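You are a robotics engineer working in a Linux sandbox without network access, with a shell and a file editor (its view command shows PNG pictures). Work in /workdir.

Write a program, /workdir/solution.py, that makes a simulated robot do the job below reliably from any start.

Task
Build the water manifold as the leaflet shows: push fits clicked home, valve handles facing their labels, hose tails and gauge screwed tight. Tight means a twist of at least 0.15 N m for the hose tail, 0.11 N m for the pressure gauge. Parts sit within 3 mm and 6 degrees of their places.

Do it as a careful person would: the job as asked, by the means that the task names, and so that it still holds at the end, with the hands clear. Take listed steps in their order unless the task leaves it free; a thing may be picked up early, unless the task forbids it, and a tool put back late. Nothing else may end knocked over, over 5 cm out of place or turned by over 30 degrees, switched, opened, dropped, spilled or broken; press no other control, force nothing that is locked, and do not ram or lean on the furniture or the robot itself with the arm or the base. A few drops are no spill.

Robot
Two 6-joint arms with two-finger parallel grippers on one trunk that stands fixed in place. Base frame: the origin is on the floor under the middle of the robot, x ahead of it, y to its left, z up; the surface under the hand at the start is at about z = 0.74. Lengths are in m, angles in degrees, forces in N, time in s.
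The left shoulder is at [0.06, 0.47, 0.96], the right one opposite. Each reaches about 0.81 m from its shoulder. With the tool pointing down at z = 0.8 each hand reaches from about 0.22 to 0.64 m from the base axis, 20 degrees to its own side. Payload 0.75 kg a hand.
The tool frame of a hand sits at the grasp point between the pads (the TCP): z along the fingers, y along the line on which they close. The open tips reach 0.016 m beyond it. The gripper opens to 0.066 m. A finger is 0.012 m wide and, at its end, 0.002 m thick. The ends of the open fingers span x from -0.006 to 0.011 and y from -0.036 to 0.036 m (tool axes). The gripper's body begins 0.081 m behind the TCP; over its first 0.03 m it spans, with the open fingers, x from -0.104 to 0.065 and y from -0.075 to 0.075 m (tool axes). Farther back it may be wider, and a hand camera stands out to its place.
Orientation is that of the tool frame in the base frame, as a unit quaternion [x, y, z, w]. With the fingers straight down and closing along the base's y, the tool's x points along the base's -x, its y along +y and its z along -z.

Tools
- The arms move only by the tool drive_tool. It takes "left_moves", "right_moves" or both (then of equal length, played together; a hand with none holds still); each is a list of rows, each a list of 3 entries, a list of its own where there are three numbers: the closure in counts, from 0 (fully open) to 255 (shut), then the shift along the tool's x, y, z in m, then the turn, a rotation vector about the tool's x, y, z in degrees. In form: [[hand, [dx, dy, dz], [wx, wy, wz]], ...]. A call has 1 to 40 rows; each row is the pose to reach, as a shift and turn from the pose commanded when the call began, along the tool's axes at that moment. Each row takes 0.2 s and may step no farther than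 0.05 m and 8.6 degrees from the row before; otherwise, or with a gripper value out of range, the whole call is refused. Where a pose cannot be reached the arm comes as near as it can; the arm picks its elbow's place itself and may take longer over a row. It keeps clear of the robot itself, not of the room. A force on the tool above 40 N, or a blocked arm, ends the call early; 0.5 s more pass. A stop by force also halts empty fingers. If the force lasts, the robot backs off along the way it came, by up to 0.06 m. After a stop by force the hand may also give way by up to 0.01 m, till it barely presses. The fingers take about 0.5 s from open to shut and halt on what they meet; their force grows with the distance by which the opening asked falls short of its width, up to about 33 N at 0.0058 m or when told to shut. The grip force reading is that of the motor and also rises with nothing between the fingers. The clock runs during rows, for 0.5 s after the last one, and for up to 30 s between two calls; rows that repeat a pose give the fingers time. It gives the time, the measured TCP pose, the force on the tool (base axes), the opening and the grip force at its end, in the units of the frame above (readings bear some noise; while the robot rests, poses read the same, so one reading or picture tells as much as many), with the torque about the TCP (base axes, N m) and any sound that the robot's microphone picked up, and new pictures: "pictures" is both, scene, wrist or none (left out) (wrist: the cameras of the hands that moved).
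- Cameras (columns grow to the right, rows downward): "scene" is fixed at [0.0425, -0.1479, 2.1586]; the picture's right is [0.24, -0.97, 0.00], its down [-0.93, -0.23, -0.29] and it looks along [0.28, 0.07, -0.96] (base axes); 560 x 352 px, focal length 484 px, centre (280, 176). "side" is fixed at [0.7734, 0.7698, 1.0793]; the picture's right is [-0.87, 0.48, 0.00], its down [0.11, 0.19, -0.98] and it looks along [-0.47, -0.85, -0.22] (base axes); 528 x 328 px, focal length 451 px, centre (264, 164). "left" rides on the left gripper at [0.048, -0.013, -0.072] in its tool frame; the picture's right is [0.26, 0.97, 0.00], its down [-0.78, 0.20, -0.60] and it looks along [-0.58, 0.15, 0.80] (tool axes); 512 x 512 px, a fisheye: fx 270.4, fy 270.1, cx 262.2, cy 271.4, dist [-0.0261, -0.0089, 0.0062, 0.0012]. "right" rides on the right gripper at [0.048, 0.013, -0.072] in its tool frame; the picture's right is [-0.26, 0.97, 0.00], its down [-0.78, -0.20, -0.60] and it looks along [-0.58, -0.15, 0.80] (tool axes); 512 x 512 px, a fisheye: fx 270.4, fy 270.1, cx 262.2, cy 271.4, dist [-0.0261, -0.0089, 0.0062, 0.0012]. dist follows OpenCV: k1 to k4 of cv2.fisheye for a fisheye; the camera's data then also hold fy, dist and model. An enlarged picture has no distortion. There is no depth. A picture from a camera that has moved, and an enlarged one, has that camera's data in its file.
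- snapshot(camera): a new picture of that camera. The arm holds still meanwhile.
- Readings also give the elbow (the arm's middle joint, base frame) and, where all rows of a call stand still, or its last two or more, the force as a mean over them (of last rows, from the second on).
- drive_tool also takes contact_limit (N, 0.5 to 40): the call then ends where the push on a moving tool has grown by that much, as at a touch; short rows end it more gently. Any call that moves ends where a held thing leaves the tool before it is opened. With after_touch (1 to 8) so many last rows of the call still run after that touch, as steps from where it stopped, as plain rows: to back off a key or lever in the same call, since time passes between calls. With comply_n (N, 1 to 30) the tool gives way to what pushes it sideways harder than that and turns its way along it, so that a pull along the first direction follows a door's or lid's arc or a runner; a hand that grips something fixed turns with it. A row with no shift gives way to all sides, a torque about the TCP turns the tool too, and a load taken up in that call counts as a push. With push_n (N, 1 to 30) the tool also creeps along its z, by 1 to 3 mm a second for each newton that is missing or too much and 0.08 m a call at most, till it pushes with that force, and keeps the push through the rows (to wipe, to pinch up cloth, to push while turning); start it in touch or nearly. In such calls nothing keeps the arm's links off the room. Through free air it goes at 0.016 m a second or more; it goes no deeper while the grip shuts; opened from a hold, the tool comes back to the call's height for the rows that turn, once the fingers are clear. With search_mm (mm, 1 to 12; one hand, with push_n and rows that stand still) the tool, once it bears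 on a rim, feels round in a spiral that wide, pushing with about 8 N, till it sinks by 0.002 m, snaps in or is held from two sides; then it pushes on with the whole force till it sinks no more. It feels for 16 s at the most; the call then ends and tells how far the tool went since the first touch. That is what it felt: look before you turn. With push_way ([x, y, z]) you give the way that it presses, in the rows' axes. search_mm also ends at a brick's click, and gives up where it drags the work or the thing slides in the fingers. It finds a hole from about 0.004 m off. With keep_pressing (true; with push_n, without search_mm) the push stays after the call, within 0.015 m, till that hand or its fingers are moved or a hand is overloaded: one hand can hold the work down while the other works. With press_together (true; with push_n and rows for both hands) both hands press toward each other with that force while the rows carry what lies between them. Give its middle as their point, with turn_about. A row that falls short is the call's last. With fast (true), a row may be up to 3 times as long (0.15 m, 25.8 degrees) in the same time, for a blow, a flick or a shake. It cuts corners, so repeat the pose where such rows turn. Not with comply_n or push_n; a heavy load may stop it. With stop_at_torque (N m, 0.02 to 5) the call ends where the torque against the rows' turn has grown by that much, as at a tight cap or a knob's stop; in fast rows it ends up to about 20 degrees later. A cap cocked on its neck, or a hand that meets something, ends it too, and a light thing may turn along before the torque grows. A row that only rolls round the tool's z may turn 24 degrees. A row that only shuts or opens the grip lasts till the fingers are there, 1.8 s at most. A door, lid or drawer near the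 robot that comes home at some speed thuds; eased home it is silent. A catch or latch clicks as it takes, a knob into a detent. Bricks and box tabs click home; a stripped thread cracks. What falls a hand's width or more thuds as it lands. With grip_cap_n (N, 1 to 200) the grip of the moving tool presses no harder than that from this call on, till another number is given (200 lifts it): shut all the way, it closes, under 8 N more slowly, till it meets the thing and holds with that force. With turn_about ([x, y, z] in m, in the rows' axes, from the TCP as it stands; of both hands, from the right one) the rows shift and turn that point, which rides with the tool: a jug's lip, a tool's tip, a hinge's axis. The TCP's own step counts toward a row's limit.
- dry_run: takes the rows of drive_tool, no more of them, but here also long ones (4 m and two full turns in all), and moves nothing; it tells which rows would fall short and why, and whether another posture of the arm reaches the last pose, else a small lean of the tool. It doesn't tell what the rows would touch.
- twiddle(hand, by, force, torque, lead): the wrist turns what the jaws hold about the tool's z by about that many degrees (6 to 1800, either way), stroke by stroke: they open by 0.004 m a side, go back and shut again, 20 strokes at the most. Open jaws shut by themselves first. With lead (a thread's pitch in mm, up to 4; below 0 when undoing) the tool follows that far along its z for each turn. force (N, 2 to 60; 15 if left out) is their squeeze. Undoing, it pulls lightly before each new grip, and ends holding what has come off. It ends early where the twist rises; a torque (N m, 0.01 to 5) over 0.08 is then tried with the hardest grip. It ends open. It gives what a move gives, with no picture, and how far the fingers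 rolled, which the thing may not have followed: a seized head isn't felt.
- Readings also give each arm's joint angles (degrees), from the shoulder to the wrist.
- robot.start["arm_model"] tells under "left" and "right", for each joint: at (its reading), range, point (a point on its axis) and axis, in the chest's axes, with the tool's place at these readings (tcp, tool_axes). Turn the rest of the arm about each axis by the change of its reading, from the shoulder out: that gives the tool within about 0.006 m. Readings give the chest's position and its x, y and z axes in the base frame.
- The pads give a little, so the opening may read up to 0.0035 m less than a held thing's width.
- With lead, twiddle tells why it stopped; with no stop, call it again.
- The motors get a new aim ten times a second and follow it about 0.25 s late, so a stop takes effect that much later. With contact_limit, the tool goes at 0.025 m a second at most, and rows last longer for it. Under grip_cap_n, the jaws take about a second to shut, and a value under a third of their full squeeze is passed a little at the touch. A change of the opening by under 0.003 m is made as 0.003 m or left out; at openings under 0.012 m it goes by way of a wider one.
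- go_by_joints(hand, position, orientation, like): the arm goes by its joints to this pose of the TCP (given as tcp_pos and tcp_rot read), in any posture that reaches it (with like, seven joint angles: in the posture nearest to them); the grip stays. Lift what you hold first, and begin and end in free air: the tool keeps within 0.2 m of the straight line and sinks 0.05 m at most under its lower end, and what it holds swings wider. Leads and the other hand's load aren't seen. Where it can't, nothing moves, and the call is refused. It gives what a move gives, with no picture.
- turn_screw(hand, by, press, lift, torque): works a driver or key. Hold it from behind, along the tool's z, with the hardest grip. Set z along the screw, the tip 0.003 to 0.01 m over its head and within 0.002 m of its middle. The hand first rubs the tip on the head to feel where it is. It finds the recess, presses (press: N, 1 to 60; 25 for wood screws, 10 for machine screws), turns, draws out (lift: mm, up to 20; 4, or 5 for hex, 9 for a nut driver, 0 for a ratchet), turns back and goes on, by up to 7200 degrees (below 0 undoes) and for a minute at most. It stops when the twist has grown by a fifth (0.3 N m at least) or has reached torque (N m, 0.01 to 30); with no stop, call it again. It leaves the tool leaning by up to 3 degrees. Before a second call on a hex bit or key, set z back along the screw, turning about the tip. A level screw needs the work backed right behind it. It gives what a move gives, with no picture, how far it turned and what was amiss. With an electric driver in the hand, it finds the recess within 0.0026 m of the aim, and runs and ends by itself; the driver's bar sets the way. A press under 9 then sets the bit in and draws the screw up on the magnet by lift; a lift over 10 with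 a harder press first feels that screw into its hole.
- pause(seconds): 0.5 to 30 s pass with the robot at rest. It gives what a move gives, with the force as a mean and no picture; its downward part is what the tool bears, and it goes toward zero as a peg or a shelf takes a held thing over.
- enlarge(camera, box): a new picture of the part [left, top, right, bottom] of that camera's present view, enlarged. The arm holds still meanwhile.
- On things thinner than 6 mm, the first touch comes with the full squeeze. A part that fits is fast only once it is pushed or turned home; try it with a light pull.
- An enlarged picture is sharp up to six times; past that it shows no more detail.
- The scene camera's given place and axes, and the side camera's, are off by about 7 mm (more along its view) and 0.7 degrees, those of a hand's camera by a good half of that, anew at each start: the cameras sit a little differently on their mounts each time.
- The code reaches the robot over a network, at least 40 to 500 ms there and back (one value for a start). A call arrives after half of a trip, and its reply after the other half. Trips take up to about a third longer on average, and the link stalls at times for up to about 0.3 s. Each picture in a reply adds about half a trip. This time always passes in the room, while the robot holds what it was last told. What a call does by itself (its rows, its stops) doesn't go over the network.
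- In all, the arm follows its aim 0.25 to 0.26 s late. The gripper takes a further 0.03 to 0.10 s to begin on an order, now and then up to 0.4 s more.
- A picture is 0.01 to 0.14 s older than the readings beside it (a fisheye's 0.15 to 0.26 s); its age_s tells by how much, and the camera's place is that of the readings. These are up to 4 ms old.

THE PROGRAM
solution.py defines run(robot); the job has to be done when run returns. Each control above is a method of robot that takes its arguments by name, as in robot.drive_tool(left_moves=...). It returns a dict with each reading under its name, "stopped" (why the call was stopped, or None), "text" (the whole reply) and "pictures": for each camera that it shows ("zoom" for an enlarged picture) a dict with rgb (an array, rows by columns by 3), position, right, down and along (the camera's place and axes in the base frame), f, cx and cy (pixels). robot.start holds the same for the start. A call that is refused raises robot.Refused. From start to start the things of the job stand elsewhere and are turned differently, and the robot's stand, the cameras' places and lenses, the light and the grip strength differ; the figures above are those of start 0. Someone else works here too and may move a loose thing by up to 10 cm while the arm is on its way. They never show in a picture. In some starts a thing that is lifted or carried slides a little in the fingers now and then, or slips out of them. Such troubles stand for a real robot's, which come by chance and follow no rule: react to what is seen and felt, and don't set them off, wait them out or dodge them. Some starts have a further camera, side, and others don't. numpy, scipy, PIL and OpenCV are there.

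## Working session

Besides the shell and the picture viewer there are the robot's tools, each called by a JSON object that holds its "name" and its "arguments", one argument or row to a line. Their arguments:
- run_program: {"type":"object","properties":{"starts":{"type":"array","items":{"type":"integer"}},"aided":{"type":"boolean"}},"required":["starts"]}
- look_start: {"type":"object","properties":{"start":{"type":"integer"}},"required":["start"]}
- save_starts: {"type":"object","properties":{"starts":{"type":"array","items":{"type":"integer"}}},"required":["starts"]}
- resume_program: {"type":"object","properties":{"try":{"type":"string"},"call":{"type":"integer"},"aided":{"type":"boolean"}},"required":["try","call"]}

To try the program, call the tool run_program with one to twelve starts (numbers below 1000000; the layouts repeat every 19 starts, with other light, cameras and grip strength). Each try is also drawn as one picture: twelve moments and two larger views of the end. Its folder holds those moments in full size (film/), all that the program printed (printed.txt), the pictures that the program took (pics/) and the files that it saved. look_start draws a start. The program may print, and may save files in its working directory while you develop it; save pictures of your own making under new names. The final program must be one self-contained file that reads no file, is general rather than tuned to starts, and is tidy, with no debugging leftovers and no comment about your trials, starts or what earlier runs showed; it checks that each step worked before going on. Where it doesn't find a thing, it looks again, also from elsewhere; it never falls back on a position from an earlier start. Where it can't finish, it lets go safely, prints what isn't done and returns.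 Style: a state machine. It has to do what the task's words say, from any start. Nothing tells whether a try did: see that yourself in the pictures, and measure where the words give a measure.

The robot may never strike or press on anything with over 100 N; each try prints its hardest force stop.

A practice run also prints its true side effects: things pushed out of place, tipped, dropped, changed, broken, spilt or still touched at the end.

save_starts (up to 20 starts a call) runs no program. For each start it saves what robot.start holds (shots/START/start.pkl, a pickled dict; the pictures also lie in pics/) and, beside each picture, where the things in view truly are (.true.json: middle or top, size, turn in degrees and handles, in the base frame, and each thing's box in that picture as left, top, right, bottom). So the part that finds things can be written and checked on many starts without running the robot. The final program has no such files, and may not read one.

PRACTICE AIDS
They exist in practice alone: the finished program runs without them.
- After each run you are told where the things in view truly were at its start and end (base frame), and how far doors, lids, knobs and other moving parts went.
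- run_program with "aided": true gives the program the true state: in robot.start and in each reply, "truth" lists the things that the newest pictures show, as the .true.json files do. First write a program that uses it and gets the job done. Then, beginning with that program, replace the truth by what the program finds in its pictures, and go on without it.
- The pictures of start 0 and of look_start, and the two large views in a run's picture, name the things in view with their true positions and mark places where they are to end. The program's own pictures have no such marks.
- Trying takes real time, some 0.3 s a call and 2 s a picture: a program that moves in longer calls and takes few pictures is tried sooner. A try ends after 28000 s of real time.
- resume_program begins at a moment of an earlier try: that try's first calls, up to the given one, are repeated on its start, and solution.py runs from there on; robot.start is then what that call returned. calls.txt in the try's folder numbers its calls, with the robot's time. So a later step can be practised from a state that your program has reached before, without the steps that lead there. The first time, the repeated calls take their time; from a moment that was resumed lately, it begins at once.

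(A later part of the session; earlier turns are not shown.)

View /workdir/dev/z1.png

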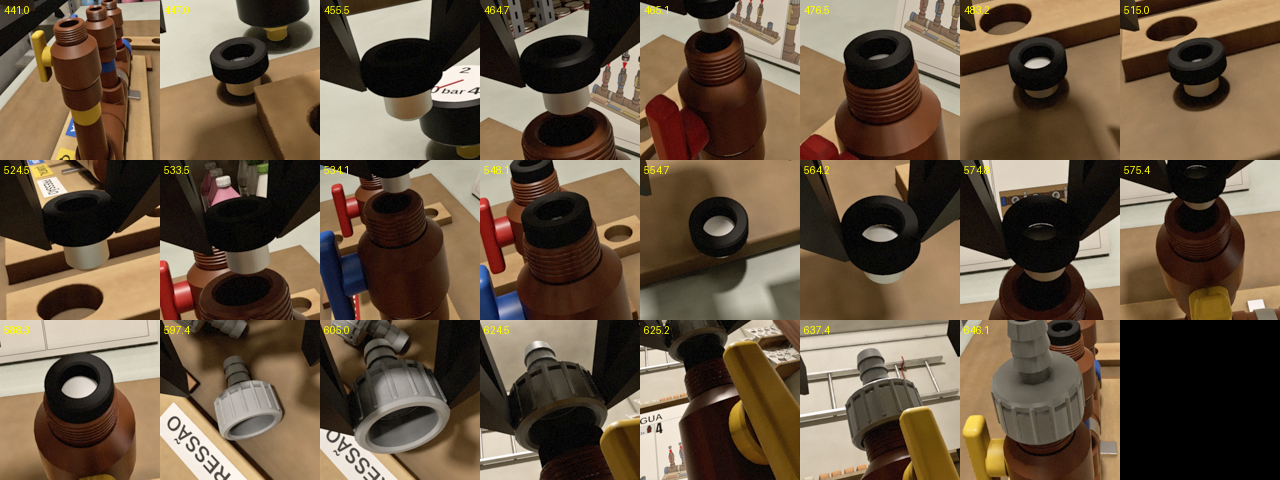

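View /workdir/dev/z2.png

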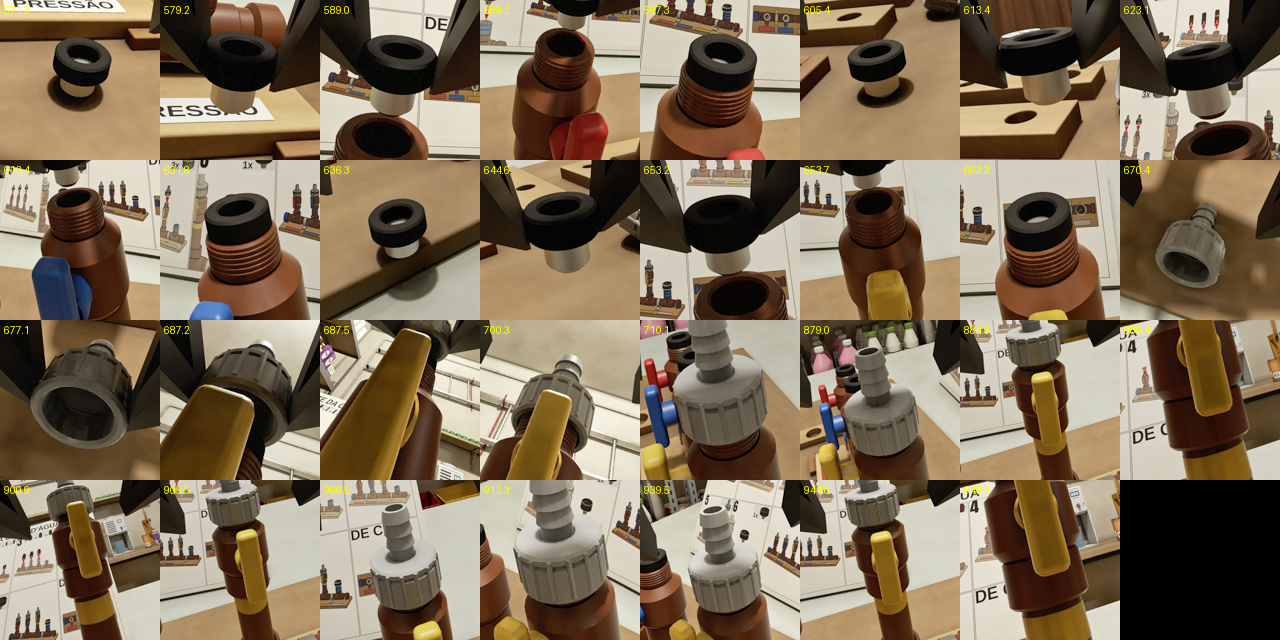

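{"name": "run_program", "arguments": {
  "starts": [9007,9009,9013,9017,9019,9022,9024]
}}

```text
start 9007: the program ran to its end; ended at 2066 s after 1377 calls; force stops 0; side effects: none; picture: runs/051_start9007/film.png
truly, at the start (base frame, m): strainer washer middle [0.433, -0.122, 0.761], turned 92.0 degrees; strainer washer middle [0.389, -0.156, 0.761], turned -169.0 degrees; strainer washer middle [0.467, -0.354, 0.761], turned -105.0 degrees; short riser pipe middle [0.649, 0.407, 0.764], turned 91.0 degrees; red valve middle [0.566, 0.437, 0.756], turned 80.0 degrees; hose tail middle [0.324, 0.192, 0.759], turned 127.0 degrees; medium riser pipe middle [0.616, 0.349, 0.765], turned 92.0 degrees; blue valve middle [0.654, 0.216, 0.768], turned 66.0 degrees; hose tail middle [0.621, 0.103, 0.767], turned -86.0 degrees; long riser pipe middle [0.387, 0.163, 0.765], turned -128.0 degrees; yellow valve middle [0.415, 0.366, 0.768], turned -126.0 degrees; hose tail middle [0.364, -0.012, 0.767], turned -10.0 degrees; gauge adaptor middle [0.631, -0.204, 0.769], turned -153.0 degrees; pressure gauge middle [0.554, -0.365, 0.77], turned -170.0 degrees; manifold pipe middle [0.515, 0.01, 0.786], turned -90.0 degrees; manifold work board middle [0.495, 0.01, 0.752], turned -90.0 degrees
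truly, at the end (base frame, m): strainer washer middle [0.527, 0.138, 0.901], turned 90.0 degrees; strainer washer middle [0.527, 0.054, 0.918], turned -172.0 degrees; strainer washer middle [0.526, -0.032, 0.936], turned -153.0 degrees; short riser pipe middle [0.527, 0.138, 0.829], turned -165.0 degrees; red valve middle [0.519, 0.138, 0.87], turned -90.0 degrees; hose tail middle [0.527, 0.054, 0.934], turned 123.0 degrees; medium riser pipe middle [0.527, 0.053, 0.838], turned -145.0 degrees; blue valve middle [0.519, 0.053, 0.887], turned -91.0 degrees; hose tail middle [0.527, 0.138, 0.917], turned 49.0 degrees; long riser pipe middle [0.527, -0.032, 0.847], turned 140.0 degrees; yellow valve middle [0.519, -0.032, 0.905], turned -89.0 degrees; hose tail middle [0.527, -0.032, 0.952], turned 119.0 degrees; gauge adaptor middle [0.526, -0.117, 0.824], turned 138.0 degrees; pressure gauge middle [0.525, -0.116, 0.857], turned 60.0 degrees
blue valve: something is in the way of the left hand
blue valve: the blue valve cannot be held at its place
hose tail on the yellow valve: tight, with a twist of about 0.21 N m
hose tail on the blue valve: tight, with a twist of about 0.20 N m
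hose tail on the red valve: tight, with a twist of about 0.19 N m
pressure gauge: tight, with a twist of about 0.21 N m
The manifold is built.

start 9009: the program ran to its end; ended at 1693 s after 1059 calls; force stops 0; side effects: none; picture: runs/051_start9009/film.png
truly, at the start (base frame, m): strainer washer middle [0.423, -0.005, 0.761], turned 86.0 degrees; strainer washer middle [0.38, -0.211, 0.761], turned 147.0 degrees; strainer washer middle [0.381, -0.265, 0.761], turned 145.0 degrees; short riser pipe middle [0.552, 0.406, 0.765], turned -85.0 degrees; red valve middle [0.346, 0.393, 0.768], turned 85.0 degrees; hose tail middle [0.327, 0.295, 0.759], turned -101.0 degrees; medium riser pipe middle [0.504, 0.414, 0.788], turned 40.0 degrees; blue valve middle [0.391, 0.503, 0.768], turned -25.0 degrees; hose tail middle [0.323, -0.048, 0.762], turned 167.0 degrees; long riser pipe middle [0.529, 0.484, 0.764], turned -26.0 degrees; yellow valve middle [0.425, 0.4, 0.771], turned -107.0 degrees; hose tail middle [0.351, 0.057, 0.767], turned -133.0 degrees; gauge adaptor middle [0.37, -0.147, 0.769], turned 22.0 degrees; pressure gauge middle [0.524, -0.264, 0.77], turned -89.0 degrees; manifold pipe middle [0.515, 0.11, 0.786], turned -90.0 degrees; manifold work board middle [0.495, 0.11, 0.752], turned -90.0 degrees
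truly, at the end (base frame, m): strainer washer middle [0.527, 0.237, 0.901], turned 76.0 degrees; strainer washer middle [0.526, 0.068, 0.936], turned 62.0 degrees; strainer washer middle [0.527, 0.153, 0.918], turned -64.0 degrees; short riser pipe middle [0.527, 0.238, 0.829], turned -170.0 degrees; red valve middle [0.518, 0.238, 0.87], turned -91.0 degrees; hose tail middle [0.526, 0.153, 0.934], turned -164.0 degrees; medium riser pipe middle [0.526, 0.153, 0.838], turned 155.0 degrees; blue valve middle [0.518, 0.153, 0.887], turned -90.0 degrees; hose tail middle [0.527, 0.238, 0.917], turned 120.0 degrees; long riser pipe middle [0.526, 0.068, 0.847], turned 175.0 degrees; yellow valve middle [0.518, 0.068, 0.905], turned -90.0 degrees; hose tail middle [0.526, 0.068, 0.952], turned 177.0 degrees; gauge adaptor middle [0.526, -0.017, 0.824], turned 179.0 degrees; pressure gauge middle [0.526, -0.017, 0.857], turned -129.0 degrees
hose tail on the yellow valve: tight, with a twist of about 0.21 N m
hose tail on the blue valve: tight, with a twist of about 0.18 N m
hose tail on the red valve: tight, with a twist of about 0.23 N m
pressure gauge: tight, with a twist of about 0.24 N m
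The manifold is built.

start 9013: the program ran to its end; ended at 1714 s after 1111 calls; force stops 0; side effects: none; picture: runs/051_start9013/film.png
truly, at the start (base frame, m): strainer washer middle [0.423, -0.201, 0.761], turned -90.0 degrees; strainer washer middle [0.376, -0.296, 0.761], turned 140.0 degrees; strainer washer middle [0.417, -0.153, 0.761], turned -134.0 degrees; short riser pipe middle [0.582, 0.309, 0.765], turned 81.0 degrees; red valve middle [0.523, 0.422, 0.761], turned 92.0 degrees; hose tail middle [0.326, -0.171, 0.762], turned -171.0 degrees; medium riser pipe middle [0.504, 0.307, 0.765], turned -108.0 degrees; blue valve middle [0.644, 0.208, 0.768], turned -82.0 degrees; hose tail middle [0.371, 0.242, 0.767], turned 26.0 degrees; long riser pipe middle [0.378, 0.379, 0.765], turned -130.0 degrees; yellow valve middle [0.645, 0.128, 0.768], turned -8.0 degrees; hose tail middle [0.351, -0.115, 0.767], turned -11.0 degrees; gauge adaptor middle [0.474, -0.364, 0.769], turned -51.0 degrees; pressure gauge middle [0.651, -0.308, 0.77], turned 33.0 degrees; manifold pipe middle [0.515, 0.01, 0.786], turned -90.0 degrees; manifold work board middle [0.495, 0.01, 0.752], turned -90.0 degrees
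truly, at the end (base frame, m): strainer washer middle [0.527, 0.054, 0.918], turned -154.0 degrees; strainer washer middle [0.527, -0.033, 0.936], turned -165.0 degrees; strainer washer middle [0.526, 0.139, 0.901], turned -130.0 degrees; short riser pipe middle [0.527, 0.138, 0.829], turned -166.0 degrees; red valve middle [0.518, 0.138, 0.87], turned -90.0 degrees; hose tail middle [0.526, 0.138, 0.917], turned 132.0 degrees; medium riser pipe middle [0.527, 0.053, 0.838], turned -174.0 degrees; blue valve middle [0.519, 0.053, 0.888], turned -90.0 degrees; hose tail middle [0.527, 0.054, 0.934], turned 147.0 degrees; long riser pipe middle [0.527, -0.032, 0.847], turned -150.0 degrees; yellow valve middle [0.518, -0.032, 0.905], turned -89.0 degrees; hose tail middle [0.526, -0.032, 0.952], turned 105.0 degrees; gauge adaptor middle [0.526, -0.117, 0.824], turned -122.0 degrees; pressure gauge middle [0.526, -0.117, 0.857], turned 37.0 degrees
hose tail on the yellow valve: tight, with a twist of about 0.19 N m
hose tail on the blue valve: tight, with a twist of about 0.21 N m
hose tail on the red valve: tight, with a twist of about 0.18 N m
pressure gauge: tight, with a twist of about 0.23 N m
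The manifold is built.

start 9017: the program ran to its end; ended at 1750 s after 970 calls; force stops 0; side effects: none; picture: runs/051_start9017/film.png
truly, at the start (base frame, m): strainer washer middle [0.352, -0.374, 0.761], turned -90.0 degrees; strainer washer middle [0.394, -0.332, 0.762], turned -1.0 degrees; strainer washer middle [0.298, -0.179, 0.761], turned -21.0 degrees; short riser pipe middle [0.34, 0.444, 0.753], turned -97.0 degrees; red valve middle [0.589, 0.27, 0.768], turned 115.0 degrees; hose tail middle [0.377, 0.267, 0.767], turned 33.0 degrees; medium riser pipe middle [0.439, 0.349, 0.764], turned 178.0 degrees; blue valve middle [0.562, 0.133, 0.77], turned -113.0 degrees; hose tail middle [0.342, 0.023, 0.767], turned 62.0 degrees; long riser pipe middle [0.363, 0.106, 0.765], turned 175.0 degrees; yellow valve middle [0.569, 0.022, 0.768], turned 178.0 degrees; hose tail middle [0.257, -0.126, 0.755], turned -155.0 degrees; gauge adaptor middle [0.561, -0.209, 0.769], turned -112.0 degrees; pressure gauge middle [0.443, -0.418, 0.77], turned 15.0 degrees; manifold pipe middle [0.465, -0.04, 0.786], turned -90.0 degrees; manifold work board middle [0.445, -0.04, 0.752], turned -90.0 degrees
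truly, at the end (base frame, m): strainer washer middle [0.478, -0.083, 0.936], turned -90.0 degrees; strainer washer middle [0.477, 0.002, 0.918], turned 93.0 degrees; strainer washer middle [0.476, 0.088, 0.901], turned -29.0 degrees; short riser pipe middle [0.477, 0.088, 0.829], turned 86.0 degrees; red valve middle [0.469, 0.088, 0.87], turned -90.0 degrees; hose tail middle [0.477, 0.002, 0.934], turned 152.0 degrees; medium riser pipe middle [0.477, 0.003, 0.838], turned -165.0 degrees; blue valve middle [0.469, 0.003, 0.888], turned -90.0 degrees; hose tail middle [0.477, -0.083, 0.952], turned 124.0 degrees; long riser pipe middle [0.477, -0.082, 0.847], turned -149.0 degrees; yellow valve middle [0.469, -0.083, 0.905], turned -89.0 degrees; hose tail middle [0.477, 0.087, 0.917], turned 125.0 degrees; gauge adaptor middle [0.477, -0.167, 0.824], turned -84.0 degrees; pressure gauge middle [0.476, -0.167, 0.856], turned 23.0 degrees
hose tail on the yellow valve: tight, with a twist of about 0.22 N m
hose tail on the blue valve: tight, with a twist of about 0.20 N m
hose tail on the red valve: tight, with a twist of about 0.20 N m
pressure gauge: tight, with a twist of about 0.27 N m
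The manifold is built.

start 9019: the program ran to its end; ended at 2159 s after 1181 calls; force stops 0; side effects: none; picture: runs/051_start9019/film.png
truly, at the start (base frame, m): strainer washer middle [0.411, -0.163, 0.761], turned -179.0 degrees; strainer washer middle [0.398, -0.351, 0.761], turned 53.0 degrees; strainer washer middle [0.669, -0.157, 0.751], turned -106.0 degrees; short riser pipe middle [0.342, -0.017, 0.764], turned -107.0 degrees; red valve middle [0.588, 0.404, 0.768], turned 151.0 degrees; hose tail middle [0.699, 0.186, 0.755], turned -101.0 degrees; medium riser pipe middle [0.347, 0.086, 0.764], turned -84.0 degrees; blue valve middle [0.483, 0.402, 0.768], turned 156.0 degrees; hose tail middle [0.368, 0.122, 0.767], turned -105.0 degrees; long riser pipe middle [0.398, 0.217, 0.765], turned 18.0 degrees; yellow valve middle [0.427, 0.29, 0.772], turned 116.0 degrees; hose tail middle [0.596, -0.196, 0.767], turned -143.0 degrees; gauge adaptor middle [0.337, -0.141, 0.768], turned 9.0 degrees; pressure gauge middle [0.505, -0.386, 0.77], turned -42.0 degrees; manifold pipe middle [0.515, 0.01, 0.786], turned -90.0 degrees; manifold work board middle [0.495, 0.01, 0.752], turned -90.0 degrees
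truly, at the end (base frame, m): strainer washer middle [0.527, 0.137, 0.901], turned -151.0 degrees; strainer washer middle [0.527, 0.052, 0.918], turned -28.0 degrees; strainer washer middle [0.527, -0.034, 0.936], turned -161.0 degrees; short riser pipe middle [0.526, 0.137, 0.829], turned -170.0 degrees; red valve middle [0.518, 0.137, 0.87], turned -90.0 degrees; hose tail middle [0.526, 0.137, 0.917], turned -25.0 degrees; medium riser pipe middle [0.526, 0.052, 0.838], turned -165.0 degrees; blue valve middle [0.518, 0.052, 0.887], turned -90.0 degrees; hose tail middle [0.526, 0.052, 0.934], turned 94.0 degrees; long riser pipe middle [0.526, -0.033, 0.847], turned -136.0 degrees; yellow valve middle [0.518, -0.033, 0.905], turned -91.0 degrees; hose tail middle [0.526, -0.033, 0.952], turned 136.0 degrees; gauge adaptor middle [0.526, -0.118, 0.824], turned 134.0 degrees; pressure gauge middle [0.525, -0.118, 0.857], turned 164.0 degrees
hose tail on the yellow valve: tight, with a twist of about 0.20 N m
hose tail on the blue valve: tight, with a twist of about 0.16 N m
hose tail on the red valve: the hose tail is not where it was seen
hose tail on the red valve: tight, with a twist of about 0.22 N m
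pressure gauge: tight, with a twist of about 0.25 N m
The manifold is built.

start 9022: the program ran to its end; ended at 1983 s after 1078 calls; force stops 0; side effects: none; picture: runs/051_start9022/film.png
truly, at the start (base frame, m): strainer washer middle [0.348, -0.167, 0.761], turned -145.0 degrees; strainer washer middle [0.327, -0.069, 0.761], turned 35.0 degrees; strainer washer middle [0.571, -0.115, 0.761], turned 51.0 degrees; short riser pipe middle [0.371, 0.289, 0.764], turned 1.0 degrees; red valve middle [0.623, 0.34, 0.764], turned -52.0 degrees; hose tail middle [0.36, 0.533, 0.755], turned -42.0 degrees; medium riser pipe middle [0.466, 0.349, 0.765], turned -81.0 degrees; blue valve middle [0.58, 0.232, 0.768], turned 76.0 degrees; hose tail middle [0.276, -0.009, 0.762], turned -165.0 degrees; long riser pipe middle [0.323, 0.302, 0.765], turned -46.0 degrees; yellow valve middle [0.604, 0.143, 0.767], turned -19.0 degrees; hose tail middle [0.327, 0.052, 0.767], turned -88.0 degrees; gauge adaptor middle [0.35, -0.335, 0.769], turned -56.0 degrees; pressure gauge middle [0.475, -0.229, 0.771], turned 43.0 degrees; manifold pipe middle [0.465, 0.06, 0.786], turned -90.0 degrees; manifold work board middle [0.445, 0.06, 0.752], turned -90.0 degrees
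truly, at the end (base frame, m): strainer washer middle [0.477, 0.103, 0.918], turned -146.0 degrees; strainer washer middle [0.476, 0.188, 0.901], turned 36.0 degrees; strainer washer middle [0.477, 0.018, 0.936], turned 25.0 degrees; short riser pipe middle [0.477, 0.188, 0.829], turned -140.0 degrees; red valve middle [0.469, 0.188, 0.87], turned -90.0 degrees; hose tail middle [0.477, 0.103, 0.934], turned 55.0 degrees; medium riser pipe middle [0.477, 0.103, 0.838], turned 135.0 degrees; blue valve middle [0.468, 0.103, 0.887], turned -90.0 degrees; hose tail middle [0.477, 0.188, 0.917], turned 105.0 degrees; long riser pipe middle [0.477, 0.018, 0.847], turned 126.0 degrees; yellow valve middle [0.469, 0.018, 0.905], turned -90.0 degrees; hose tail middle [0.477, 0.018, 0.952], turned 151.0 degrees; gauge adaptor middle [0.476, -0.067, 0.824], turned 139.0 degrees; pressure gauge middle [0.476, -0.067, 0.857], turned -83.0 degrees
strainer washer on the blue valve: the fingers did not close on the strainer washer
hose tail on the yellow valve: tight, with a twist of about 0.18 N m
hose tail on the blue valve: tight, with a twist of about 0.18 N m
hose tail on the red valve: tight, with a twist of about 0.21 N m
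pressure gauge: tight, with a twist of about 0.23 N m
The manifold is built.

start 9024: the program ran to its end; ended at 1826 s after 1047 calls; force stops 0; side effects: none; picture: runs/051_start9024/film.png
truly, at the start (base frame, m): strainer washer middle [0.367, -0.284, 0.761], turned 28.0 degrees; strainer washer middle [0.321, -0.18, 0.75], turned 136.0 degrees; strainer washer middle [0.377, -0.218, 0.761], turned 33.0 degrees; short riser pipe middle [0.62, 0.351, 0.765], turned 29.0 degrees; red valve middle [0.356, 0.348, 0.768], turned -22.0 degrees; hose tail middle [0.537, 0.379, 0.767], turned -42.0 degrees; medium riser pipe middle [0.472, 0.366, 0.765], turned 1.0 degrees; blue valve middle [0.65, 0.148, 0.768], turned -48.0 degrees; hose tail middle [0.402, 0.165, 0.767], turned -179.0 degrees; long riser pipe middle [0.336, 0.136, 0.764], turned 54.0 degrees; yellow valve middle [0.643, 0.264, 0.772], turned 33.0 degrees; hose tail middle [0.375, -0.033, 0.767], turned -45.0 degrees; gauge adaptor middle [0.388, -0.133, 0.769], turned -169.0 degrees; pressure gauge middle [0.539, -0.354, 0.77], turned -179.0 degrees; manifold pipe middle [0.515, 0.01, 0.786], turned -90.0 degrees; manifold work board middle [0.495, 0.01, 0.752], turned -90.0 degrees
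truly, at the end (base frame, m): strainer washer middle [0.527, 0.137, 0.901], turned 21.0 degrees; strainer washer middle [0.526, -0.034, 0.936], turned -16.0 degrees; strainer washer middle [0.526, 0.052, 0.918], turned 81.0 degrees; short riser pipe middle [0.527, 0.137, 0.829], turned 173.0 degrees; red valve middle [0.518, 0.137, 0.87], turned -90.0 degrees; hose tail middle [0.527, 0.137, 0.917], turned 104.0 degrees; medium riser pipe middle [0.527, 0.052, 0.838], turned 137.0 degrees; blue valve middle [0.518, 0.052, 0.887], turned -90.0 degrees; hose tail middle [0.526, 0.052, 0.934], turned 137.0 degrees; long riser pipe middle [0.527, -0.033, 0.847], turned -156.0 degrees; yellow valve middle [0.518, -0.034, 0.905], turned -88.0 degrees; hose tail middle [0.526, -0.033, 0.952], turned 172.0 degrees; gauge adaptor middle [0.526, -0.118, 0.824], turned 176.0 degrees; pressure gauge middle [0.525, -0.118, 0.857], turned 66.0 degrees
hose tail on the yellow valve: tight, with a twist of about 0.24 N m
hose tail on the blue valve: tight, with a twist of about 0.21 N m
hose tail on the red valve: tight, with a twist of about 0.20 N m
pressure gauge: the pressure gauge is not where it was seen
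pressure gauge: tight, with a twist of about 0.24 N m
The manifold is built.
```

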